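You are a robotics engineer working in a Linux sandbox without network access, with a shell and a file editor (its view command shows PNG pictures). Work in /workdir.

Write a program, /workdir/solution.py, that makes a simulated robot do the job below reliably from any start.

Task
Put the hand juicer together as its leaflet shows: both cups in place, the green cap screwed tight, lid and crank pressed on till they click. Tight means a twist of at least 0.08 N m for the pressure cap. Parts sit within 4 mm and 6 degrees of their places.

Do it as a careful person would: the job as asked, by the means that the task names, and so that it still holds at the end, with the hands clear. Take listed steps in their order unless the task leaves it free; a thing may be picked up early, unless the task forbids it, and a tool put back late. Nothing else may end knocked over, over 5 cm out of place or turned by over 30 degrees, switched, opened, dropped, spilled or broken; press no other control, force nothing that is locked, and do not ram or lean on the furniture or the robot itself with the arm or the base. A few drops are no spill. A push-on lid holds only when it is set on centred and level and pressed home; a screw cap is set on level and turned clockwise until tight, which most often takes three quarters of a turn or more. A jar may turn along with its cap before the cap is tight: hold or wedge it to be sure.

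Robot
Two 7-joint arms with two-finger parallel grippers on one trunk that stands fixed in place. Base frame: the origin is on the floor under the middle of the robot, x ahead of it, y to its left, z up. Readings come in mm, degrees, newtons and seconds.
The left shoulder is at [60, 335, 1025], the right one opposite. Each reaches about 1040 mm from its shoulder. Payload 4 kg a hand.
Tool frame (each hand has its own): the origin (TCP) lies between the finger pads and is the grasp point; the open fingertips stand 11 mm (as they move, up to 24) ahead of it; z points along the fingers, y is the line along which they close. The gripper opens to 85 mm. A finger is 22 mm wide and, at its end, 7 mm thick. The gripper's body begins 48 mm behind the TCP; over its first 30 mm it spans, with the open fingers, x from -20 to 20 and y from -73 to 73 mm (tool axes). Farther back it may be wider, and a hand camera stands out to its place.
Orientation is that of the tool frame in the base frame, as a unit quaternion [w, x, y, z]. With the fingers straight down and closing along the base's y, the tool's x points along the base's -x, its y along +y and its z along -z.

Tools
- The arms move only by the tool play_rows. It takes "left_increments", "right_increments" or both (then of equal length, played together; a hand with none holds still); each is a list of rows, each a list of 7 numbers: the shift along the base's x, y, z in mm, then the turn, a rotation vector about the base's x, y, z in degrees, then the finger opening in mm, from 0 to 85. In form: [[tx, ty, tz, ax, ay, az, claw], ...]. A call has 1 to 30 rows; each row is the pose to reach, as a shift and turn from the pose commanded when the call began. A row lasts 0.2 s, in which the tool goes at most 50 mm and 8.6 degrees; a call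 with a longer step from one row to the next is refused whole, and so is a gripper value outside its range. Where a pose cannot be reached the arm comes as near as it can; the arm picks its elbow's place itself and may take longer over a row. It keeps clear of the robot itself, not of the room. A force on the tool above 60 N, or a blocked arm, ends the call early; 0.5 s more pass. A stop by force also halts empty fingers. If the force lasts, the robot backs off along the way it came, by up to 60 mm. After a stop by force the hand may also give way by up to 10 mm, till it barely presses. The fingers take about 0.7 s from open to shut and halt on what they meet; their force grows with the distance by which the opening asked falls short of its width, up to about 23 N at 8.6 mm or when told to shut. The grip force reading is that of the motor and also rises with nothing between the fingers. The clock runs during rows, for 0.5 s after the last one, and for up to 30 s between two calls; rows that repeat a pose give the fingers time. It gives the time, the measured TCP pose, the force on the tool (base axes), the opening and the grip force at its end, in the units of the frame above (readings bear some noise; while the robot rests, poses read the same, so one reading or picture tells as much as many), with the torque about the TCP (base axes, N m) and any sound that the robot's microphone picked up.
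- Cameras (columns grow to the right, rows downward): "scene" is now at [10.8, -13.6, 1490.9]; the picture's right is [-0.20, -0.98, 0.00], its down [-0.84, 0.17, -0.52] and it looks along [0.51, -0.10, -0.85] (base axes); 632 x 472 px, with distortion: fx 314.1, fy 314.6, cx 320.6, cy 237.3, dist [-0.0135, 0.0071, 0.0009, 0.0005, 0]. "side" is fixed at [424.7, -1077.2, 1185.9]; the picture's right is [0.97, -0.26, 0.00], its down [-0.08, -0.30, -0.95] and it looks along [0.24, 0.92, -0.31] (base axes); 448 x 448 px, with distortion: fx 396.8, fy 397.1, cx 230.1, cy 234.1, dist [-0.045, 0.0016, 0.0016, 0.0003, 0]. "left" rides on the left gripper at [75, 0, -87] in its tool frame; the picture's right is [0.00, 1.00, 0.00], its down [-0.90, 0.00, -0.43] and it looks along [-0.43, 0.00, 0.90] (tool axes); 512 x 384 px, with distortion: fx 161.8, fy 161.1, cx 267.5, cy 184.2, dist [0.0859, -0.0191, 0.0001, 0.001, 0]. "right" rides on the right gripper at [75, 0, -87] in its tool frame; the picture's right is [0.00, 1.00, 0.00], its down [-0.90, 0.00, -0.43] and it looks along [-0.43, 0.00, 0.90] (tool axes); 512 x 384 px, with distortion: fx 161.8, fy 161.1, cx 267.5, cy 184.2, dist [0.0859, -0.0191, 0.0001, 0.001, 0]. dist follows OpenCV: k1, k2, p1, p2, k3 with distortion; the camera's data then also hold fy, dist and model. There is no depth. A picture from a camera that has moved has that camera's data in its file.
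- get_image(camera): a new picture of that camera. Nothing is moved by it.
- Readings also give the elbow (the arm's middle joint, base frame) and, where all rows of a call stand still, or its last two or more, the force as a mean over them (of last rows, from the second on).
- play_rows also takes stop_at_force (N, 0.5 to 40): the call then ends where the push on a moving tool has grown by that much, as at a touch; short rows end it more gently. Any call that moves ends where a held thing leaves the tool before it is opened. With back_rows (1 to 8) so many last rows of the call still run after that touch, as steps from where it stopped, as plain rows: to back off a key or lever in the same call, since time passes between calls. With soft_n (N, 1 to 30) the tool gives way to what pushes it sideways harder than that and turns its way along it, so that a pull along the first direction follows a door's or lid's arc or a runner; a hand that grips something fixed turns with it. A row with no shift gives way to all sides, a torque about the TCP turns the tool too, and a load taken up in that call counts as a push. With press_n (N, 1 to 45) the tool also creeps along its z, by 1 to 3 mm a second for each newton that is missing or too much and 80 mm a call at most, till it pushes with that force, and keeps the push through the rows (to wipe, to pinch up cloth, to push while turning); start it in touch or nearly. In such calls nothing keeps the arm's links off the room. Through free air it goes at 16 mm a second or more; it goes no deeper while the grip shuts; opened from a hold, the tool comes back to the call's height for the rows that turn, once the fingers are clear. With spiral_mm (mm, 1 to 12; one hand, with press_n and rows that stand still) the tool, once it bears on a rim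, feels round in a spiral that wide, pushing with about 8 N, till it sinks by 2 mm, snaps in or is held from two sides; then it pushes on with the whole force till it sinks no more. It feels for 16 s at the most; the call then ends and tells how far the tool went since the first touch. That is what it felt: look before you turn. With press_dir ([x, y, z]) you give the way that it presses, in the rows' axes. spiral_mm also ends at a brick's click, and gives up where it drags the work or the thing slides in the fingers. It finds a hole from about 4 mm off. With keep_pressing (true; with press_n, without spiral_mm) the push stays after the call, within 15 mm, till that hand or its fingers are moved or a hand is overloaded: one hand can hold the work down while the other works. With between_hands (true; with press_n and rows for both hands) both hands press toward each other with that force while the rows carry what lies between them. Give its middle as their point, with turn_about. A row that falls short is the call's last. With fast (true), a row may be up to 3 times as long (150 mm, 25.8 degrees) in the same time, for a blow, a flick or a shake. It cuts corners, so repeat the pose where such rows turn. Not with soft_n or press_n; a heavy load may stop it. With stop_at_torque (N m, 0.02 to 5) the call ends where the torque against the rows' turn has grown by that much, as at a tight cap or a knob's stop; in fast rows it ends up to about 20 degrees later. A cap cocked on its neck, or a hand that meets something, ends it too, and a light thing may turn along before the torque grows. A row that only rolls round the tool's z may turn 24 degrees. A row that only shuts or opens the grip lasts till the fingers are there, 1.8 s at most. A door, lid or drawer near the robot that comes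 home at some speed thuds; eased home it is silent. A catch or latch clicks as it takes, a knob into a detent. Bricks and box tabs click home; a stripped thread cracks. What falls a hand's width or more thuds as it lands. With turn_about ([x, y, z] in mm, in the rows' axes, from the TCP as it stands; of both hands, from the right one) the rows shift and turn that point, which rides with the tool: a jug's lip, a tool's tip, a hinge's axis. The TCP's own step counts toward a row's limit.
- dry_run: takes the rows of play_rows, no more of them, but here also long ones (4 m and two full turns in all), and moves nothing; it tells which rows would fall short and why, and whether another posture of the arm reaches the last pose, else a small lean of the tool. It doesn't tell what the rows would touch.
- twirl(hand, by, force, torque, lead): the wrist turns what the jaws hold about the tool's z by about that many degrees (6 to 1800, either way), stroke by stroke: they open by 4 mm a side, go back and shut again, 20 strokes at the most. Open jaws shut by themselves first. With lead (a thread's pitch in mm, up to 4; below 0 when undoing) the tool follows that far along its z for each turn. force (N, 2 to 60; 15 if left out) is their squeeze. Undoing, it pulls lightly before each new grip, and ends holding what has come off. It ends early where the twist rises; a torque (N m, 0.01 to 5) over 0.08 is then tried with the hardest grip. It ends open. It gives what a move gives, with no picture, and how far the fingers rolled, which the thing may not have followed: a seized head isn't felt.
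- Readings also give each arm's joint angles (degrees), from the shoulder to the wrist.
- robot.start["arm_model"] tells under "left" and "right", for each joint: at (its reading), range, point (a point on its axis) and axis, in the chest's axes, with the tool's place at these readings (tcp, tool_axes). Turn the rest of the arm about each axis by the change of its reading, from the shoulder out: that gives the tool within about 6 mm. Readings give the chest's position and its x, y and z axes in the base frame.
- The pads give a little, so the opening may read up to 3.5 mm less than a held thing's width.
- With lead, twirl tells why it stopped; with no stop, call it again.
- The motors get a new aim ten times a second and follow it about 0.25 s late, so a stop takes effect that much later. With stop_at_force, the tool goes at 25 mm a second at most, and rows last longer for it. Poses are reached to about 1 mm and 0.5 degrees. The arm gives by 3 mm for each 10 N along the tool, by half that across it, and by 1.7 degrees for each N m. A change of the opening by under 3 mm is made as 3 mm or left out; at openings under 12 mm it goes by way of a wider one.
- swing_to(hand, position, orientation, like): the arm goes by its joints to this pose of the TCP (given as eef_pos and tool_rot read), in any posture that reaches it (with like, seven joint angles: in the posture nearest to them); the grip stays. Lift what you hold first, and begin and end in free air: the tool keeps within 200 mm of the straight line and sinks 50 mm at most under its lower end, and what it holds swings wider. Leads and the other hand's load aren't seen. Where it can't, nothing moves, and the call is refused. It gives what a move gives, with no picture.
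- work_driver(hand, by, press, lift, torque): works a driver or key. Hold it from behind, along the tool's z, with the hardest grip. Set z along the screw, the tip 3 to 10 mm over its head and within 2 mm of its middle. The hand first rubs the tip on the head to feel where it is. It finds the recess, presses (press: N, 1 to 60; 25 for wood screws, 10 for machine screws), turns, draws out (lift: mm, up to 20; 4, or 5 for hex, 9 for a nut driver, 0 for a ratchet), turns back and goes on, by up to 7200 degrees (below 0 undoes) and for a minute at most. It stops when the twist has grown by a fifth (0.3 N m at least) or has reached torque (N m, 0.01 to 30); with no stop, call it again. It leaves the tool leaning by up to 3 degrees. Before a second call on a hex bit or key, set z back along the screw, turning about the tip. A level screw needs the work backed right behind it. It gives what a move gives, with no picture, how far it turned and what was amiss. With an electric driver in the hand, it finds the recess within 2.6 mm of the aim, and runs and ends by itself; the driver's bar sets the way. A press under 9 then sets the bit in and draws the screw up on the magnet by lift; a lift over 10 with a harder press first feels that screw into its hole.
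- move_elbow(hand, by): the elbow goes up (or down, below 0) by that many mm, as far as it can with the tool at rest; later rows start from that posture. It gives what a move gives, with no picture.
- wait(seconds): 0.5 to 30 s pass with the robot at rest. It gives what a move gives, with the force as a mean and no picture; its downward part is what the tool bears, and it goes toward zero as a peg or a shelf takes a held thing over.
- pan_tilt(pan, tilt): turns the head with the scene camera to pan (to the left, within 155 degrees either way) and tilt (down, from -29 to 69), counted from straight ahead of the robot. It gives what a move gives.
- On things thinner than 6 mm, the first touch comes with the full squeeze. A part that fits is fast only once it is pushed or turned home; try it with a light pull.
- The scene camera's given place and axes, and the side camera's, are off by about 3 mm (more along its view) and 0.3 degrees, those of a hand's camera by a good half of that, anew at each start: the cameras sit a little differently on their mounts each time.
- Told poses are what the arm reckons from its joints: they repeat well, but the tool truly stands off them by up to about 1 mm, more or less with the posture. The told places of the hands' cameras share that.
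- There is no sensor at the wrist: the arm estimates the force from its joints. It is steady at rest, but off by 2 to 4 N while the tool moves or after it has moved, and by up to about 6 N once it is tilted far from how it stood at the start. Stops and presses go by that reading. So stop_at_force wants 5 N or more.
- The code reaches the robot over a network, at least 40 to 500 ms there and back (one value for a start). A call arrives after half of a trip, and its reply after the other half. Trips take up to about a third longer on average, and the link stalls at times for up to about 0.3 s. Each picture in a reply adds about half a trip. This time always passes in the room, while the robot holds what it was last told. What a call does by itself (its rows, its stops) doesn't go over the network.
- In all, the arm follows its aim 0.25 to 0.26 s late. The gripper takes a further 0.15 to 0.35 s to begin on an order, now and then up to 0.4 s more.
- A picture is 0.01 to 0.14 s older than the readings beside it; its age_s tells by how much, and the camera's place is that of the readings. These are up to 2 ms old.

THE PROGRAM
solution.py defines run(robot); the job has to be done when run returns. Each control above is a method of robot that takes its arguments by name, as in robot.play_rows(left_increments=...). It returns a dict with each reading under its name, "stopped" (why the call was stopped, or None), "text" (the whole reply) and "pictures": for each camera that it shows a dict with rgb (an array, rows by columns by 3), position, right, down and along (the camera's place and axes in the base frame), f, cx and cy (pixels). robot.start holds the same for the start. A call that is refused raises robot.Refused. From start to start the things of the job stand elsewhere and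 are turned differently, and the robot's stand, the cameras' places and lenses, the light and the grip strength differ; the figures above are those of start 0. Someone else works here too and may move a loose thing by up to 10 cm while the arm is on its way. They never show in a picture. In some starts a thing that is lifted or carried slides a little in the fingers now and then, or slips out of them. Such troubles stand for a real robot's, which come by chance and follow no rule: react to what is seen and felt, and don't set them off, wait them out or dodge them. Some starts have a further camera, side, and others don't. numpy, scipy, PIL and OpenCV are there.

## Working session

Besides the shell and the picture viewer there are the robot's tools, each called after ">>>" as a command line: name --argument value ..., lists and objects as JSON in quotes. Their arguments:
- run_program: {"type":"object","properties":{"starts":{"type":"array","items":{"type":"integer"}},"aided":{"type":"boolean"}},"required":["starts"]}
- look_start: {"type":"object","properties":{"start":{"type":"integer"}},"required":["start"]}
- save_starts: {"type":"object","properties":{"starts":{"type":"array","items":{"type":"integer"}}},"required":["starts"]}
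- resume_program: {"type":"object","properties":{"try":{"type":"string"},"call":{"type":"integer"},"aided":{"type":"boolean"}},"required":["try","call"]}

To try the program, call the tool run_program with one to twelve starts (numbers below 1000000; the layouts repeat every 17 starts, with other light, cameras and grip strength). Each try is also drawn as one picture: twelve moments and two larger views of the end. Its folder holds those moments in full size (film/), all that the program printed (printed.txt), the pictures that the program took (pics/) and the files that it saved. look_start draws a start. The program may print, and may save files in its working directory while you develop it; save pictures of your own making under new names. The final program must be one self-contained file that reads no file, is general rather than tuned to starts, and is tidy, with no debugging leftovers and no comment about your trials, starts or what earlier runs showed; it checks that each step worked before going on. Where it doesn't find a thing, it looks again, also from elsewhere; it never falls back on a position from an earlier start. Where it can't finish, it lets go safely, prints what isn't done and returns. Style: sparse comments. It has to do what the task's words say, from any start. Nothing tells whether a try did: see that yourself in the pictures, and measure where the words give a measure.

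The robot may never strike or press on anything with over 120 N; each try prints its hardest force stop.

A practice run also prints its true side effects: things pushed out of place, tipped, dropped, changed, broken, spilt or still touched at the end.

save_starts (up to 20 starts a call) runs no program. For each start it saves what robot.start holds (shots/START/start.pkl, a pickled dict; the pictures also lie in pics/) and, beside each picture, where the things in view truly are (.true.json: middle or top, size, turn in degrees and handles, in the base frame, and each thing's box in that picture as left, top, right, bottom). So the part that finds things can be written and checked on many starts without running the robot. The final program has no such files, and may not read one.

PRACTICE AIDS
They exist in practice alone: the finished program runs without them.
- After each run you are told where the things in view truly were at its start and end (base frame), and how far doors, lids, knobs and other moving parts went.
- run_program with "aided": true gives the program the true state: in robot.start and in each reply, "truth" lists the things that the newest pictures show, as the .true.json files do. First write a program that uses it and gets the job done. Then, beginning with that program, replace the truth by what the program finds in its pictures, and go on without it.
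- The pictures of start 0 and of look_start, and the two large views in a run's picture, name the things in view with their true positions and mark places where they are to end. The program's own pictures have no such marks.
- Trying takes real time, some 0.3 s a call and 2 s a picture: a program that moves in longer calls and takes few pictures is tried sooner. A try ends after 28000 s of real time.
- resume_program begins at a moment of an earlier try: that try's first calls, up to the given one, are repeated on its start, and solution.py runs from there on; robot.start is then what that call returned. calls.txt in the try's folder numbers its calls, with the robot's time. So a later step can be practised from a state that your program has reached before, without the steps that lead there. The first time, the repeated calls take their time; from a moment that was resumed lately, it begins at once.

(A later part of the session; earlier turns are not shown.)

```bash
cd /workdir/dev; cat a_geom.py b_hand.py b_parts.py
```

```text
"""Assembles the hand juicer: finds each part by fitting its shape to the pictures, then plans, grips, seats and checks it."""
import copy
import functools
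import itertools
from collections import namedtuple

import cv2
import numpy as np
from scipy.spatial import ConvexHull, cKDTree
from scipy.spatial.transform import Rotation

UP = np.array([0.0, 0.0, 1.0])
HANDS = ("left", "right")


# ---------------------------------------------------------------- geometry

def vec(*a):
    return np.array(a, float)


def norm(v):
    return np.linalg.norm(v, axis=-1)


def unit(v):
    v = np.asarray(v, float)
    return v / np.maximum(norm(v), 1e-9)[..., None]


def turn(degrees):
    return Rotation.from_rotvec(np.radians(degrees)).as_matrix()


def turn_of(R):
    return np.degrees(Rotation.from_matrix(R).as_rotvec())


def frame(p=(0, 0, 0), R=None):
    T = np.eye(4)
    T[:3, 3] = p
    if R is not None:
        T[:3, :3] = R
    return T


def shift(x=0.0, y=0.0, z=0.0):
    return frame((x, y, z))


def spin(axis, degrees):
    c, s = np.cos(np.radians(degrees)), np.sin(np.radians(degrees))
    i, j = (axis + 1) % 3, (axis + 2) % 3
    T = np.eye(4)
    T[i, i], T[i, j], T[j, i], T[j, j] = c, -s, s, c
    return T


def rx(a):
    return spin(0, a)


def ry(a):
    return spin(1, a)


def rz(a):
    return spin(2, a)


def inv(T):
    return frame(-T[:3, :3].T @ T[:3, 3], T[:3, :3].T)


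def apply(T, points):
    return np.asarray(points, float) @ T[:3, :3].T + T[:3, 3]


def nudged(T, step, pivot=(0, 0, 0)):
    """T shifted by step[:3] and turned by step[3:] about its own point pivot, both in the outer axes."""
    R = turn(step[3:]) @ T[:3, :3]
    return frame(apply(T, pivot) + step[:3] - R @ np.asarray(pivot, float), R)


def angle(a, b):
    return np.degrees(np.arccos(np.clip(dot(unit(a), unit(b)), -1, 1)))


def dot(a, b):
    return np.sum(a * b, -1)


def heading(v):
    return np.degrees(np.arctan2(v[1], v[0]))


def wrap(a):
    return (a + 180.0) % 360.0 - 180.0


def apart(A, B):
    return norm(A[:3, 3] - B[:3, 3]), norm(turn_of(A[:3, :3] @ B[:3, :3].T))


def blend(A, B, t):
    return nudged(A, t * np.r_[B[:3, 3] - A[:3, 3], turn_of(B[:3, :3] @ A[:3, :3].T)])


# ---------------------------------------------------------------- shapes

class Round:
    """A solid of revolution. The profile runs counter-clockwise in (r, z); rims index its visible circles."""

    def __init__(self, profile, rims=(), sides=(), at=(0, 0), clear=False, colour=None):
        self.profile = np.array(profile, float)
        self.ends = np.roll(self.profile, -1, 0)
        self.at = vec(*at, 0)
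        self.rims, self.sides, self.clear, self.colour = rims, sides, clear, colour
        along = unit(self.ends - self.profile)
        self.normals = np.c_[along[:, 1], -along[:, 0]]
        self.real = (self.profile[:, 0] + self.ends[:, 0]) > 0

    def ring(self, r, z, normal, gap):
        n = max(6, int(2 * np.pi * r / gap))
        a = (np.arange(n) + 0.5) * 2 * np.pi / n
        radial = np.c_[np.cos(a), np.sin(a), 0 * a]
        return self.at + radial * r + UP * z, np.cross(UP, radial), radial * normal[0] + UP * normal[1]

    def creases(self, gap):
        return [self.ring(*self.profile[i], unit(self.normals[i] + self.normals[i - 1]), gap) for i in self.rims]

    def limbs(self, eye, gap):
        e, found = eye - self.at, []
        for i in self.sides:
            (r0, z0), (r1, z1), (nr, nz) = self.profile[i], self.ends[i], self.normals[i]
            c = (nr * r0 + nz * (z0 - e[2])) / (nr * np.hypot(e[0], e[1]) + 1e-9)
            if abs(c) < 0.97:
                n = max(1, int(np.hypot(r1 - r0, z1 - z0) / gap))
                t = ((np.arange(n) + 0.5) / n)[:, None]
                for a in np.arctan2(e[1], e[0]) + np.arccos(c) * vec(1, -1):
                    radial = vec(np.cos(a), np.sin(a), 0)
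                    along = radial * (r1 - r0) + UP * (z1 - z0)
                    found.append((self.at + radial * r0 + UP * z0 + t * along, np.tile(unit(along), (n, 1)),
                                  np.tile(radial * nr + UP * nz, (n, 1))))
        return found

    def skin(self, gap):
        found = []
        for a, b, normal in zip(self.profile[self.real], self.ends[self.real], self.normals[self.real]):
            n = max(1, int(round(norm(b - a) / gap)))
            found += [self.ring(*(a + (b - a) * (k + 0.5) / n), normal, gap)[::2] for k in range(n)]
        return found

    def corners(self):
        return np.vstack([self.ring(r, z, (0, 0), r / 4)[0] for r, z in self.profile if r])

    def hides(self, points, eye):
        p, d = points - self.at, eye - points
        a, b = self.profile[self.real], self.ends[self.real]
        dz = np.where(np.abs(b[:, 1] - a[:, 1]) < 0.01, 0.01, b[:, 1] - a[:, 1])
        slope = (b[:, 0] - a[:, 0]) / dz
        r, rate = a[:, 0] + slope * (p[:, 2:] - a[:, 1]), slope * d[:, 2:]
        A = (d[:, :2] ** 2).sum(1)[:, None] - rate ** 2 + 1e-9
        B = (p[:, :2] * d[:, :2]).sum(1)[:, None] - r * rate
        disc = B * B - A * ((p[:, :2] ** 2).sum(1)[:, None] - r * r)
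        root, hit = np.sqrt(np.maximum(disc, 0)), False
        for t in ((-B + root) / A, (-B - root) / A):
            u = (p[:, 2:] + t * d[:, 2:] - a[:, 1]) / dz
            hit = hit | ((disc > 0) & (t > 0) & (t < 1) & (u >= 0) & (u <= 1))
        return hit.any(1)

    def distance(self, points):
        p = points - self.at
        r, z = np.hypot(p[:, 0], p[:, 1]), p[:, 2]
        best, inside = np.full(len(p), np.inf), np.zeros(len(p), bool)
        for (r0, z0), (r1, z1) in zip(self.profile[self.real], self.ends[self.real]):
            dr, dz = r1 - r0, z1 - z0
            t = np.clip(((r - r0) * dr + (z - z0) * dz) / (dr * dr + dz * dz), 0, 1)
            best = np.minimum(best, (r - r0 - t * dr) ** 2 + (z - z0 - t * dz) ** 2)
            if dz:
                inside ^= ((z0 > z) != (z1 > z)) & (r < r0 + (z - z0) * dr / dz)
        return np.sqrt(best) * np.where(inside, -1, 1)


def rod(r, z0, z1, at=(0, 0), rims=(1, 2), colour=None):
    return Round([(0, z0), (r, z0), (r, z1), (0, z1)], rims, (1,), at, colour=colour)


def tube(inner, outer, z0, z1, at=(0, 0), rims=(1, 2, 3), sides=(1,), clear=False, colour=None):
    return Round([(inner, z0), (outer, z0), (outer, z1), (inner, z1)], rims, sides, at, clear, colour)


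class Block:
    clear = False

    def __init__(self, low, high, drawn=True, colour=None):
        self.middle, self.half = (vec(*high) + low) / 2, (vec(*high) - low) / 2
        self.drawn, self.colour = drawn, colour

    def creases(self, gap):
        return []

    def limbs(self, eye, gap):
        found, axes, e = [], np.eye(3), eye - self.middle
        for k, si, sj in itertools.product(range(3 * self.drawn), (-1, 1), (-1, 1)):
            i, j = (k + 1) % 3, (k + 2) % 3
            if (si * e[i] > self.half[i]) != (sj * e[j] > self.half[j]):
                n, out = max(1, int(2 * self.half[k] / gap)), axes[i] * si + axes[j] * sj
                t = ((np.arange(n) + 0.5) * 2 / n - 1)[:, None]
                found.append((self.middle + (out + t * axes[k]) * self.half, np.tile(axes[k], (n, 1)),
                              np.tile(out * 0.7, (n, 1))))
        return found

    def skin(self, gap):
        found, counts = [], np.maximum(1, np.round(2 * self.half / gap)).astype(int)
        for k, s in itertools.product(range(3), (-1, 1)):
            ticks = [[s] if i == k else (np.arange(n) + 0.5) * 2 / n - 1 for i, n in enumerate(counts)]
            p = self.middle + np.array(list(itertools.product(*ticks))) * self.half
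            found.append((p, np.tile(np.eye(3)[k] * s, (len(p), 1))))
        return found

    def corners(self):
        return self.middle + self.half * np.array(list(itertools.product((-1, 1), repeat=3)))

    def hides(self, points, eye):
        d = eye - points + 1e-9
        t0, t1 = (self.middle - self.half - points) / d, (self.middle + self.half - points) / d
        return np.maximum(np.minimum(t0, t1).max(1), 0) < np.minimum(np.maximum(t0, t1).min(1), 1)

    def distance(self, points):
        q = np.abs(points - self.middle) - self.half
        return norm(np.maximum(q, 0)) + np.minimum(q.max(1), 0)


class Shape:
    """A part in its own frame: the origin at its foot, z up its axis."""

    def __init__(self, *solids, gap=3.0, keyed=False, shown=lambda p: p[:, 2] > -0.1):
        self.solids, self.gap, self.keyed, self.shown = solids, gap, keyed, shown
        patches = [(p, n, s.colour) for s in solids for p, n in s.skin(max(gap * 1.5, 4))]
        self.skin = np.vstack([p for p, _, _ in patches])
        self.normals = np.vstack([n for _, n, _ in patches])
        self.colours = np.array([c or "" for p, _, c in patches for _ in p])
        self.middle = (self.skin.min(0) + self.skin.max(0)) / 2
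        self.radius = norm(self.skin - self.middle).max() + 2
        self.creases = [c for s in solids for c in s.creases(gap)]
        self.corners = [s.corners() for s in solids]
        self.hull = np.vstack(self.corners)
        self.cloud = np.vstack([self.skin, self.hull] + [c[0] for c in self.creases])

    def hides(self, points, eye):
        hit = np.zeros(len(points), bool)
        for solid in self.solids:
            if not solid.clear:
                hit |= solid.hides(points, eye)
        return hit

    def edges(self, eye):
        """Points, tangents and outward normals of the edges seen from eye."""
        found = self.creases + [e for s in self.solids for e in s.limbs(eye, self.gap)]
        p, tangent, out = (np.vstack(x) for x in zip(*found))
        seen = ~self.hides(p + 0.4 * out, eye) & self.shown(p)
        return p[seen], tangent[seen], out[seen]

    def distance(self, points):
        return np.min([s.distance(points) for s in self.solids], 0)


def tip_of(opening):
    """How far the fingertips stand ahead of the TCP."""
    return np.sqrt(57.15 ** 2 - (opening / 2 - 4.9) ** 2) - 32.0


def hand_pieces(opening):
    """The hand as convex pieces in the tool frame: fingers and links, palm, cable socket, camera, wrist."""
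    h, t = opening / 2, tip_of(opening)
    a = np.radians(46 * (1 - opening / 85))
    ky, kz = 30.6 + 31.5 * np.cos(a) + 3.8 * np.sin(a), -83.5 + 31.5 * np.sin(a) - 3.8 * np.cos(a)
    links = [(11, [(h, t), (h + 7, t), (h + 13, t - 22), (h + 14, t - 38), (h, t - 38)]),
             (14, [(h + 1, t - 38), (h + 16, t - 36), (h + 31, t - 47), (h + 29, t - 57), (h + 2, t - 50)]),
             (14, [(h + 19, t - 50), (h + 31, t - 47), (ky + 7, kz), (ky + 2, kz - 7), (ky - 7, kz - 2)]),
             (19.5, [(h + 1, t - 42), (h + 9, t - 38), (h + 14, t - 47), (20, -80), (7, -76)])]
    pieces = [np.array([(x, s * y, z) for x in (-w, w) for y, z in corners], float)
              for w, corners in links for s in (-1, 1)]
    palm = [(x * w, y * b, z) for w, b, z in ((16, 24, -48), (20, 40, -62), (20, 42, -105)) for x in (-1, 1) for y in (-1, 1)]
    socket = itertools.product((-55, -36), (-20, 20), (-121, -81))
    camera = [(x, y, z) for x, z in ((62, -89), (90, -76), (104, -108), (36, -135), (36, -115)) for y in (-17, 17)]
    wrist = [apply(rz(a), (r, 0, z)) for r, z in ((42, -101), (50, -310)) for a in range(0, 360, 45)]
    wrist += itertools.product((90,), (-46, 46), (-150, -190))
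    return pieces + [np.array(list(p), float) for p in (palm, socket, camera, wrist)]


def filled(corners):
    return (corners[:, None] + (corners - corners[:, None]) * np.linspace(0, 0.5, 4)[:, None, None, None]).reshape(-1, 3)


@functools.lru_cache(None)
def hand_cloud():
    points = np.vstack([filled(p) for p in hand_pieces(85)])
    return np.unique(np.round(points / 12), axis=0) * 12


@functools.lru_cache(None)
def hand_hulls(opening):
    return [(p.min(0), p.max(0), np.unique(ConvexHull(p).equations.round(5), axis=0)) for p in hand_pieces(opening)]


def hand_gaps(T, opening, cloud, far=30.0):
    """For each piece of the hand, how near the points come to it; below zero if they are inside."""
    p = apply(inv(T), cloud)
    p = p[(np.abs(p[:, 0] - 22) < 83 + far) & (np.abs(p[:, 1]) < 75 + far) & (p[:, 2] < 25 + far)]
    gaps = []
    for low, high, planes in hand_hulls(round(opening)):
        boxed = np.maximum(low - p, p - high).max(1)
        near = boxed < far
        gaps.append(np.maximum((p[near] @ planes[:, :3].T + planes[:, 3]).max(1), boxed[near]).min(initial=far))
    return np.array(gaps)


PADS = Shape(Block((-10.9, 42.7, -22), (9, 50.7, 11)), Block((-10.9, -50.7, -22), (9, -42.7, 11)), gap=1.5,
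             shown=lambda p: (p[:, 2] > -15) & ((np.abs(p[:, 1]) < 50.6) | (p[:, 2] > 3)))


# ---------------------------------------------------------------- the juicer

def cup(**look):
    return Shape(Round([(0, 0), (25.3, 0), (28.4, 64), (25.4, 64), (22.5, 3), (0, 3)], (1, 2, 3), (1,), **look))


DECK, DRUM, CUP_X, PIN_Y = 6.0, 80.0, 118.0, 68.1
STUD_X, CHUTE_Y, KNOB_Y = -104.0, 35.1, -68.0
RING = (286.5, -109.5, 12)  # A low wooden ring that is part of the board.

SHAPES = {
    "stand": Shape(
        Block((-155.3, -85.2, 0), (155.3, 85.2, 4), colour="grey"),
        Round([(0, DECK), (79.2, DECK), (78.9, 73.2), (76.3, DRUM), (0, DRUM)], (1, 3), (1, 2), colour="pale"),
        tube(51.2, 56, 79, 80.1, rims=(2, 3), sides=()), rod(3.9, DRUM, 102, (0, PIN_Y), rims=(2,)),
        *[tube(27.1, 31.6, 5, 6.2, (x, 0), (2, 3), ()) for x in (-CUP_X, CUP_X)], gap=5, keyed=True),
    "pulp cup": cup(colour="black"),
    "juice cup": cup(clear=True, colour="clear"),
    "bowl": Shape(
        Round([(0, 0), (49.4, 0), (58.3, 74.2), (55, 74.2), (47, 8.5), (46, 5), (0, 5)], (1, 2, 3, 4), (1,)),
        Round([(0, 5), (5, 5), (5, 76), (3, 80), (0, 80)], (), (1,)),
        Block((52, -11.6, 7.5), (127, 11.6, 22), colour="orange"),
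        Block((-126.5, -11.6, 7.5), (-52, 11.6, 22), colour="black"),
        rod(4.4, 22, 35.2, (STUD_X, 0), rims=(2,)), tube(4.4, 9.3, 6.4, 14.6, (0, PIN_Y)), keyed=True),
    "cap": Shape(Round([(6, 0), (14, 0), (14.2, 16), (13.2, 18), (0, 18), (0, 14), (6, 14)], (0, 1, 3), (1,), colour="green"), gap=2),
    "seal": Shape(tube(6.3, 20, 0, 9, colour="orange"), gap=2),
    "strainer": Shape(
        Round([(21.2, 0), (21.2, 4), (43.5, 62), (41.9, 62), (19.5, 4), (5.5, 4), (5.5, 0)], (0, 4, 5), (1,), colour="steel"),
        tube(41.9, 45.9, 62, 72, colour="black")),
    "auger": Shape(Round([(0, 0), (15, 0), (25, 62), (19.9, 69), (0, 69)], (1, 3), (), colour="brown"), rod(6.9, 69, 142), gap=2),
    "lid": Shape(
        Round([(7.4, 0), (50.6, 0), (50.6, 8), (59.2, 8), (59.2, 26.3), (7.4, 26.3)], (3, 4, 5), (3,), colour="pale"),
        tube(13.7, 16.3, 26.3, 54, (0, CHUTE_Y), (2, 3)), keyed=True),
    "pusher": Shape(Round([(0, 0), (11.7, 0), (11.7, 28), (16.9, 28), (16.9, 34), (15.1, 43), (0, 43)],
                          (1, 3, 5), (1, 3, 4), colour="orange"), gap=2),
    "crank": Shape(
        rod(12, 0, 21, colour="black"), Block((-7.3, -77.2, 0.6), (7.3, -11, 7.7), colour="black"),
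        Round([(0, 7.7), (8.5, 7.7), (11.5, 36), (9.2, 42), (0, 42)], (3,), (1, 2), (0, KNOB_Y), colour="orange"),
        gap=2, keyed=True),
}
SHAPES["board"] = Shape(Block((-410, -165, 0), (410, 165, 12)), gap=12)
SHAPES["ring"] = Shape(tube(17, 20, 0, 5), gap=2)
SHAPES["leaflet"] = Shape(Block((0, -210, 0), (3, 210, 297)), gap=10)
TABLE = Shape(Block((-600, -350, -1), (600, 350, 0)), gap=20)

TABLE_Z, BOARD_Z, LEAFLET_LEAN = 740.0, 752.0, 27.0

# For each loose part: its most telling colour, that patch's radius, and the tilts in which it can rest.
Look = namedtuple("Look", "colour radius tilts")
LOOKS = {
    "bowl": Look("orange", 14, (0,)),
    "lid": Look("pale", 50, (0,)),
    "strainer": Look("steel", 35, (0, 69, 50, 180)),
    "pulp cup": Look("black", 28, (0, 87, 180)),
    "auger": Look("brown", 22, (0, 81)),
    "seal": Look("orange", 16, (0, 25)),
    "pusher": Look("orange", 15, (0, 80, 180)),
    "crank": Look("orange", 12, (0, 86, -86)),
    "cap": Look("green", 13, (0, 90, 180)),
    "juice cup": Look("clear", 28, (0, 87, 180)),
}
```

```bash
cd /workdir/dev; cat c_vision.py d_arm.py
```

```text
# ---------------------------------------------------------------- pictures

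def above(x, limit, width):
    return 0.5 + 0.5 * np.tanh((x - limit) / (2 * width))


# Functions of log red/green, log green/blue and log brightness, each relative to the board.
COLOURS = {
    "green": lambda a, b, v: above(-a, 0.2, 0.04) * above(b - a, 0.25, 0.05),
    "orange": lambda a, b, v: above(a + b + 0.45 * v, 0.2, 0.06),
    "brown": lambda a, b, v: above(a - b, 0.03, 0.04) * above(a, 0.07, 0.04) * above(-v, 0.35, 0.1),
    "black": lambda a, b, v: above(-a - b - 0.15 * v, 0.0, 0.05) * above(-v, 0.45, 0.12),
    "steel": lambda a, b, v: above(-a - b, 0.0, 0.07) * above(-v, 0.0, 0.15),
    "grey": lambda a, b, v: above(-a - b, 0.15, 0.05),
    "pale": lambda a, b, v: above(-a - b, 0.15, 0.05) * above(v, -0.2, 0.1),
    "clear": lambda a, b, v: np.clip(0.5 - a - b, 0, 1) * above(v, -0.9, 0.1),
}


class View:
    """One picture with its camera. mount is the camera's offset from its told place; hand is the tool that bears it."""

    def __init__(self, picture, mount, hand=None, opening=85.0, strangers=()):
        axes = np.array([picture[k] for k in ("right", "down", "along")], float).T
        self.told = frame(picture["position"], Rotation.from_matrix(axes).as_matrix())
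        self.mount, self.hand = mount, hand
        self.focal = vec(picture["f"], picture.get("fy", picture["f"]))
        self.centre = vec(picture["cx"], picture["cy"]) - 0.5
        self.dist = picture.get("dist", np.zeros(5))
        self.rgb = cv2.GaussianBlur(np.asarray(picture["rgb"], np.float32), (0, 0), 0.6)
        self.gx, self.gy = (cv2.Scharr(self.rgb, -1, *d, scale=1 / 32) for d in ((1, 0), (0, 1)))
        self.grain = 1.5 + float(np.median(norm(self.gx)))
        self.free = np.zeros(self.rgb.shape[:2], np.float32)
        self.free[2:-2, 2:-2] = 1
        if hand is not None:
            self.mask(hand, hand_pieces(opening)[:-3])
        for T, width in strangers:
            self.mask(T, hand_pieces(width))
        xx, xy, yy = ((a * b).sum(2) for a, b in ((self.gx, self.gx), (self.gx, self.gy), (self.gy, self.gy)))
        ways = np.dstack([xx - yy, 2 * xy]) * (self.free / (xx + yy + (3 * self.grain) ** 2))[..., None]
        self.ways = cv2.GaussianBlur(ways, (0, 0), 1.2)
        self.tones, self.likes = np.log(self.rgb + 8), {}

    def balance(self, board):
        """Takes the board's wood as the measure of colour and brightness."""
        grid = np.mgrid[-400:400:40j, -160:160:16j, 12:12:1j].reshape(3, -1).T
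        uv = self.project(apply(board, grid))
        tones = sample(self.tones, uv[sample(self.free, uv) > 0.99])
        wood = tones[(tones[:, 0] - tones[:, 2] > 0.25) & (tones[:, 0] - tones[:, 1] < 0.33)]
        if len(wood) < 20:
            wood = tones if len(tones) else self.tones.reshape(-1, 3)
        self.tones -= np.median(wood, 0)
        return self

    def like(self, colour):
        if colour not in self.likes:
            r, g, b = cv2.split(self.tones)
            self.likes[colour] = COLOURS[colour](r - g, g - b, g) * self.free
        return self.likes[colour]

    def paint(self, mask, points):
        uv = self.project(points)
        uv = uv[uv[:, 0] > -1e4]
        if len(uv):
            cv2.fillConvexPoly(mask, cv2.convexHull(np.round(uv).astype(np.int32)), 1)

    @property
    def pose(self):
        return self.told @ self.mount

    @property
    def eye(self):
        return self.pose[:3, 3]

    def mask(self, T, pieces):
        """Leaves out the pixels that these pieces of a hand at T cover."""
        hidden = np.zeros(self.free.shape, np.uint8)
        for piece in pieces:
            self.paint(hidden, apply(T, filled(piece)))
        self.free[cv2.dilate(hidden, np.ones((3, 3), np.uint8)) > 0] = 0

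    def shifted(self, by):
        view = copy.copy(self)
        view.told = frame(by) @ self.told
        return view

    def shows(self, point, others=()):
        return sample(self.free, self.project(point[None]))[0] > 0.5 and not covered(point[None], self.eye, others)[0]

    def unmasked(self):
        view = copy.copy(self)
        view.free = np.ones_like(self.free)
        return view

    def project(self, points):
        P = self.pose
        c = (points - P[:3, 3]) @ P[:3, :3]
        x, y = c[..., 0] / np.maximum(c[..., 2], 1), c[..., 1] / np.maximum(c[..., 2], 1)
        k1, k2, p1, p2, k3 = self.dist
        r2 = x * x + y * y
        q = np.minimum(r2, 3.6)
        k = 1 + q * (k1 + q * (k2 + q * k3))
        uv = np.stack([x * k + 2 * p1 * x * y + p2 * (r2 + 2 * x * x),
                       y * k + 2 * p2 * x * y + p1 * (r2 + 2 * y * y)], -1) * self.focal + self.centre
        uv[r2 > 9] = -2e4
        return uv

    def slopes(self, points):
        """Pixels, and how they move per mm along each axis."""
        uv = self.project(points + np.vstack([np.zeros(3), np.eye(3)])[:, None])
        return uv[0], (uv[1:] - uv[0]).transpose(1, 2, 0)

    def outline(self, shape, T, others=()):
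        """The shape's edge points that show: places, pixels, pixel normals, pixel slopes, pixel lengths."""
        p, tangent, out = shape.edges(apply(inv(T), self.eye))
        p, tangent, out = apply(T, p), tangent @ T[:3, :3].T, out @ T[:3, :3].T
        uv, J = self.slopes(p)
        seen = sample(self.free, uv) > 0.99
        seen[seen] = ~covered(p[seen] + 0.5 * out[seen], self.eye, others)
        along = np.einsum("nij,nj->ni", J[seen], tangent[seen])
        return p[seen], uv[seen], unit(along[:, ::-1] * vec(1, -1)), J[seen], norm(along) * shape.gap

    def match(self, shape, T, reach, others=()):
        """For each edge point: its place, pixels per mm across the edge, the way to the picture's edge, a weight."""
        p, uv, n, J, length = self.outline(shape, T, others)
        if len(p) < 4:
            return np.zeros((0, 3)), np.zeros((0, 3)), np.zeros(0), np.zeros(0), np.zeros(0)
        offsets = np.arange(-np.ceil(reach) - 0.5, np.ceil(reach) + 0.6, 0.5)
        at = uv[:, None] + offsets[:, None] * n[:, None]
        gx, gy = sample(self.gx, at), sample(self.gy, at)
        nx, ny = n[:, 0, None, None], n[:, 1, None, None]
        across = norm(gx * nx + gy * ny)
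        clean = np.maximum(across ** 2 - 3 * norm(gy * nx - gx * ny) ** 2, 0) * (sample(self.free, at) > 0.99)
        strength = (clean / (across ** 2 + (1.5 * self.grain) ** 2))[:, 1:-1]
        before, here, after = across[:, :-2], across[:, 1:-1], across[:, 2:]
        strength *= (here >= before) & (here > after)
        best = np.argmax(strength * here ** 0.25 * np.exp(-(offsets[1:-1] / reach) ** 2), 1)
        i = np.arange(len(p)), best
        fine = 0.25 * (after[i] - before[i]) / np.maximum(2 * here[i] - before[i] - after[i], 1e-6)
        length = np.minimum(length, 3.0)
        return p, np.einsum("ni,nij->nj", n, J), offsets[1:-1][best] + np.clip(fine, -0.3, 0.3), strength[i] * length, length


def sample(image, uv):
    flat = np.asarray(uv, np.float32).reshape(-1, 2)
    padded = np.zeros((len(flat) // 256 + 1, 256, 2), np.float32)
    padded.reshape(-1, 2)[:len(flat)] = flat
    found = cv2.remap(image, padded, None, cv2.INTER_LINEAR).reshape((-1,) + image.shape[2:])
    return found[:len(flat)].reshape(np.shape(uv)[:-1] + image.shape[2:])


def covered(points, eye, others):
    hit = np.zeros(len(points), bool)
    for shape, T in others:
        middle, ray = apply(T, shape.middle) - points, eye - points
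        t = np.clip((middle * ray).sum(1) / (ray * ray).sum(1), 0, 1)
        near = ~hit & (norm(middle - t[:, None] * ray) < shape.radius)
        if near.any():
            hit[near] = shape.hides(apply(inv(T), points[near]), apply(inv(T), eye))
    return hit


def lever(points, pull, pivot):
    return np.c_[pull, np.radians(np.cross(points - pivot, pull))]


def robust_step(A, way, weight, reach, so_far):
    step = np.zeros(len(so_far))
    for _ in range(4):
        w = weight / (1 + ((way - A @ step) / (0.3 * reach)) ** 2) / (1 + reach ** 2)
        step = np.linalg.solve((A.T * w) @ A + np.eye(len(step)), (A.T * w) @ way - so_far)
    return step


def fit(shape, T, views, freedom, others=(), reaches=(4, 3, 2, 1.5, 1.2), axes=np.eye(3), pivot=None, focus=np.inf):
    """Moves the pose T onto the pictures' edges, most of all those within focus of the pivot.

    freedom holds the likely errors along and about axes, in mm and degrees.
    """
    pivot = shape.middle if pivot is None else pivot
    basis = np.kron(np.eye(2), axes) * np.asarray(freedom, float)
    total = np.zeros(6)
    for reach in reaches:
        p, pull, way, weight, _ = (np.concatenate(x) for x in zip(*[v.match(shape, T, reach, others) for v in views]))
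        weight = weight / (1 + (norm(p - apply(T, pivot)) / focus) ** 4)
        step = robust_step(lever(p, pull, apply(T, pivot)) @ basis, way, weight, reach, total)
        T, total = nudged(T, basis @ step, pivot), total + step
    return T


def support(shape, T, views, others=()):
    """The share of the outline that the pictures bear out, in all of its directions, and its length in pixels."""
    _, pull, way, weight, length = (np.concatenate(x) for x in zip(*[v.match(shape, T, 1.5, others) for v in views]))
    sector = np.round(heading(pull.T) / 45).astype(int) % 4
    found, lengths = (np.bincount(sector, x, 4) for x in (weight * np.exp(-(way / 1.1) ** 2), length))
    return (np.sqrt(found).sum() / np.sqrt(lengths + 3).sum()) ** 2, length.sum()


def patches(shape, T, view, others):
    """Pixels and pixel slopes of the shape's coloured faces that show, by colour."""
    p, eye = shape.skin + 0.5 * shape.normals, apply(inv(T), view.eye)
    facing = np.flatnonzero(((shape.normals * unit(eye - p)).sum(1) > 0.3) & (shape.colours != ""))
    facing = facing[::len(facing) // 80 + 1]
    facing = facing[~shape.hides(p[facing], eye)]
    p = apply(T, p[facing])
    uv, J = view.slopes(p)
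    seen = (sample(view.free, uv) > 0.99) & ~covered(p, view.eye, others)
    colours = shape.colours[facing]
    return [(c, uv[seen & (colours == c)], J[seen & (colours == c)]) for c in sorted(set(colours[seen]))]


def colouring(shape, T, views, others=()):
    found = {}
    for view in views:
        for colour, uv, _ in patches(shape, T, view, others):
            found.setdefault(colour, []).extend(sample(view.like(colour), uv))
    return np.prod([np.mean(x) for x in found.values()]) ** (1 / len(found)) if found else 0.0


def scan(shape, T, views, others, radius, step, coloured=True):
    """The best level shift of the pose T, with its score."""
    ticks = np.arange(-radius, radius + 0.1, step)
    shifts = np.array(list(itertools.product(ticks, ticks)), np.float32)
    edge, count, tint, tinted = np.zeros(len(shifts)), 20, np.zeros(len(shifts)), 5

    def moved(uv, J):
        return uv + (shifts @ J[:, :, :2].reshape(-1, 2).T).reshape(len(shifts), -1, 2)

    for view in views:
        _, uv, n, J, _ = view.outline(shape, T, others)
        uv, n, J = (x[::len(n) // 90 + 1] for x in (uv, n, J))
        doubled = np.c_[n[:, 0] ** 2 - n[:, 1] ** 2, 2 * n[:, 0] * n[:, 1]]
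        edge += sample(view.ways, moved(uv, J)).reshape(len(shifts), -1) @ doubled.ravel()
        count += len(uv)
        for colour, uv, J in patches(shape, T, view, others) if coloured else ():
            tint += sample(view.like(colour), moved(uv[::2], J[::2])).sum(1)
            tinted += len(uv[::2])
    score = edge / count * (0.3 + tint / tinted)
    return score.max(), shift(*shifts[score.argmax()]) @ T


def calibrate(views, shape, T, freedom, trust):
    """Corrects the cameras' mounts in place, from their own fingertips and from a shape that they all see."""
    mounts = list({id(v.mount): v.mount for v in views}.values())
    slack = vec(2, 2, 3, 0.2, 0.2, 0.2)
    scale = np.r_[freedom, np.tile(slack, len(mounts))]
    total = np.r_[np.zeros(6), np.concatenate([np.r_[m[:3, 3], turn_of(m[:3, :3])] / slack for m in mounts])]
    bare = {view: view.unmasked() for view in views if view.hand is not None}
    for reach in (3, 2, 1.5, 1.2, 1.2) if trust else (6, 5, 4, 3, 2):
        rows = []
        for view in views:
            column = 6 + 6 * [m is view.mount for m in mounts].index(True)
            targets = [(view, shape, T, trust)] + ([(bare[view], PADS, view.hand, 1.0)] if view in bare else [])
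            for seen_in, target, pose, share in targets:
                p, pull, way, weight, _ = seen_in.match(target, pose, reach)
                A = np.zeros((len(p), len(scale)))
                A[:, :6] = lever(p, pull, apply(T, shape.middle)) * (target is shape)
                A[:, column:column + 6] = -lever(p, pull, view.eye) @ np.kron(np.eye(2), view.pose[:3, :3])
                rows.append((A * scale, way, weight * share))
        step = robust_step(*(np.concatenate(x) for x in zip(*rows)), reach, total)
        total, change = total + step, (step * scale).reshape(-1, 6)
        T = nudged(T, change[0], shape.middle)
        for mount, d in zip(mounts, change[1:]):
            mount[:] = mount @ frame(d[:3], turn(d[3:]))
    return T


# ---------------------------------------------------------------- arms

UPPER_ARM, FOREARM, WRIST_TO_TCP, REACH = 420.8, 314.3, 309.5, 724.0
DOWN = frame(R=np.diag([-1.0, 1.0, -1.0]))
LENS = vec(75, 0, -87)


class Trouble(Exception):
    pass


def pointing(p, yaw=0.0, lean=0.0):
    """A tool pose whose camera looks toward the heading yaw, with the fingers swung that way by lean."""
    return frame(p) @ rz(yaw) @ ry(-lean) @ DOWN


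class Arm:
    def __init__(self, rig, side):
        self.rig, self.side = rig, side
        self.sign = 1 if side == "left" else -1
        self.shoulder = vec(*rig.now["chest position"]) + rig.robot.start["arm_model"][side]["point"][1]
        self.home = pointing((400, 470 * self.sign, 1030), 180)
        self.grip = 85.0

    def read(self, name):
        return self.rig.now[self.side + "_" + name]

    @property
    def other(self):
        return self.rig.arms[self.side == "left"]

    @property
    def pose(self):
        w, x, y, z = self.read("tool_rot")
        return frame(self.read("eef_pos"), Rotation.from_quat([x, y, z, w]).as_matrix())

    def forearm(self, p, z):
        """The forearm's direction for a tool at p that points along z, and the wrist's distance from the shoulder."""
        span = p - WRIST_TO_TCP * z - self.shoulder
        along, d = unit(span), np.clip(norm(span), 200, UPPER_ARM + FOREARM - 1)[..., None]
        cosine = (FOREARM ** 2 + d * d - UPPER_ARM ** 2) / (2 * FOREARM * d)
        up = unit(UP - along * along[..., 2:])
        elbow = 0.94 * up + 0.34 * self.sign * np.cross(up, along)
        return along * cosine - elbow * np.sqrt(1 - cosine ** 2), norm(span)

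    def posture(self, T):
        """Stretch in mm, wrist bend and wrist roll in degrees."""
        x, z = T[..., :3, 0], T[..., :3, 2]
        fore, reach = self.forearm(T[..., :3, 3], z)
        return reach, angle(fore, z), np.degrees(np.arctan2(dot(np.cross(fore, x), z), dot(fore, x)))

    def strain(self, T):
        """How awkward the poses are; infinite beyond the arm's range."""
        reach, bend, roll = self.posture(T)
        over = np.maximum([(reach - REACH) / 40 + 1, (380 - reach) / 80, (42 - bend) / 20, (bend - 95) / 15,
                           (np.abs(roll) - 110) / 40], 0)
        crossed = np.maximum(-self.sign * T[..., 1, 3], 0) / 300
        return np.where(over.max(0) > 1, np.inf, (over ** 2).sum(0) + crossed)

    def limb(self, T):
        """Points along the middle of hand, wrist and forearm."""
        p, z, t = T[:3, 3], T[:3, 2], np.linspace(0, 1, 8)[:, None]
        return np.vstack([p - z * (110 + t * (WRIST_TO_TCP - 110)), p - z * WRIST_TO_TCP - t * FOREARM * self.forearm(p, z)[0]])

    def distance(self, T):
        return norm(self.limb(T)[:, None] - self.other.limb(self.other.pose)).min()

    def drawn_in(self, p, z):
        span = p - WRIST_TO_TCP * z - self.shoulder
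        excess = norm(span[:2]) - np.sqrt(max(REACH ** 2 - span[2] ** 2, 1))
        return p - max(excess, 0) * unit(vec(*span[:2], 0))

    def raised(self, T, height):
        return frame(self.drawn_in(vec(*T[:2, 3], max(height, T[2, 3])), T[:3, 2]), T[:3, :3])

    def sweep(self, A, B):
        """Poses from A to B in which the wrist rolls without meeting its stop."""
        joint = self.sign * self.read("joint angles")[6]
        first, last = joint + wrap(self.posture(A)[2] - joint), self.posture(B)[2]
        count = int(max(apart(A, B)[0] / 25, angle(A[:3, 2], B[:3, 2]) / 8, abs(last - first) / 12)) + 2
        poses = []
        for t in np.linspace(0, 1, count)[1:-1]:
            between = A + t * (B - A)
            z = unit(between[:3, 2])
            p = self.drawn_in(between[:3, 3], z)
            y = unit(np.cross(z, self.forearm(p, z)[0]))
            poses.append(frame(p, np.c_[np.cross(y, z), y, z]) @ rz(first + t * (last - first)))
        return poses + [B]


def paced(start, poses, step=45.0, swing=8.0):
    """Rows that pass evenly through poses, no longer than step and swing."""
    knots = [start] + list(poses)
    cost = np.cumsum([0] + [max(d / step, a / swing, 1e-6) for d, a in map(apart, knots, knots[1:])])
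    rows = []
    for c in np.linspace(0, cost[-1], int(np.ceil(cost[-1])) + 1)[1:]:
        i = min(np.searchsorted(cost, c), len(knots) - 1)
        rows.append(blend(knots[i - 1], knots[i], (c - cost[i - 1]) / (cost[i] - cost[i - 1])))
    return rows


class Rig:
    def __init__(self, robot):
        self.robot, self.now, self.clicks = robot, robot.start, 0
        self.arms = [Arm(self, side) for side in HANDS]

    def call(self, name, **options):
        try:
            reply = getattr(self.robot, name)(**options)
        except self.robot.Refused as refusal:
            raise Trouble("the robot refused a move: %s" % refusal)
        self.clicks += any(word in str(reply.get("heard")) for word in ("snap", "click"))
        self.now = {**self.now, **reply}
        return self.now

    def play(self, paths, **options):
        """Moves the arms through their rows of poses; returns why it was stopped, if it was."""
        count = max(map(len, paths.values()))
        starts = {arm: arm.pose for arm in paths}
        for first in range(0, count, 30):
            rows = {}
            for arm, path in paths.items():
                A, part = starts[arm], [path[min(i, len(path) - 1)] for i in range(first, min(count, first + 30))]
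                rows[arm.side + "_increments"] = [
                    np.r_[T[:3, 3] - A[:3, 3], turn_of(T[:3, :3] @ A[:3, :3].T), arm.grip].tolist() for T in part]
                starts[arm] = part[-1]
            if self.call("play_rows", **rows, **options)["stopped"]:
                break
        return self.now["stopped"]

    def go(self, arm, poses, step=45.0, swing=8.0, **options):
        return self.play({arm: paced(arm.pose, poses, step, swing) + [poses[-1]]}, **options)

    def roll(self, arm, degrees, step=20.0, **options):
        turns = np.linspace(0, degrees, int(abs(degrees) / step) + 2)[1:]
        return self.play({arm: [arm.pose @ rz(a) for a in turns]}, **options)

    def set_grip(self, arm, opening):
        arm.grip = float(np.clip(opening, 0, 85))
        self.play({arm: [arm.pose] * 2})
        return arm.read("opening")
```

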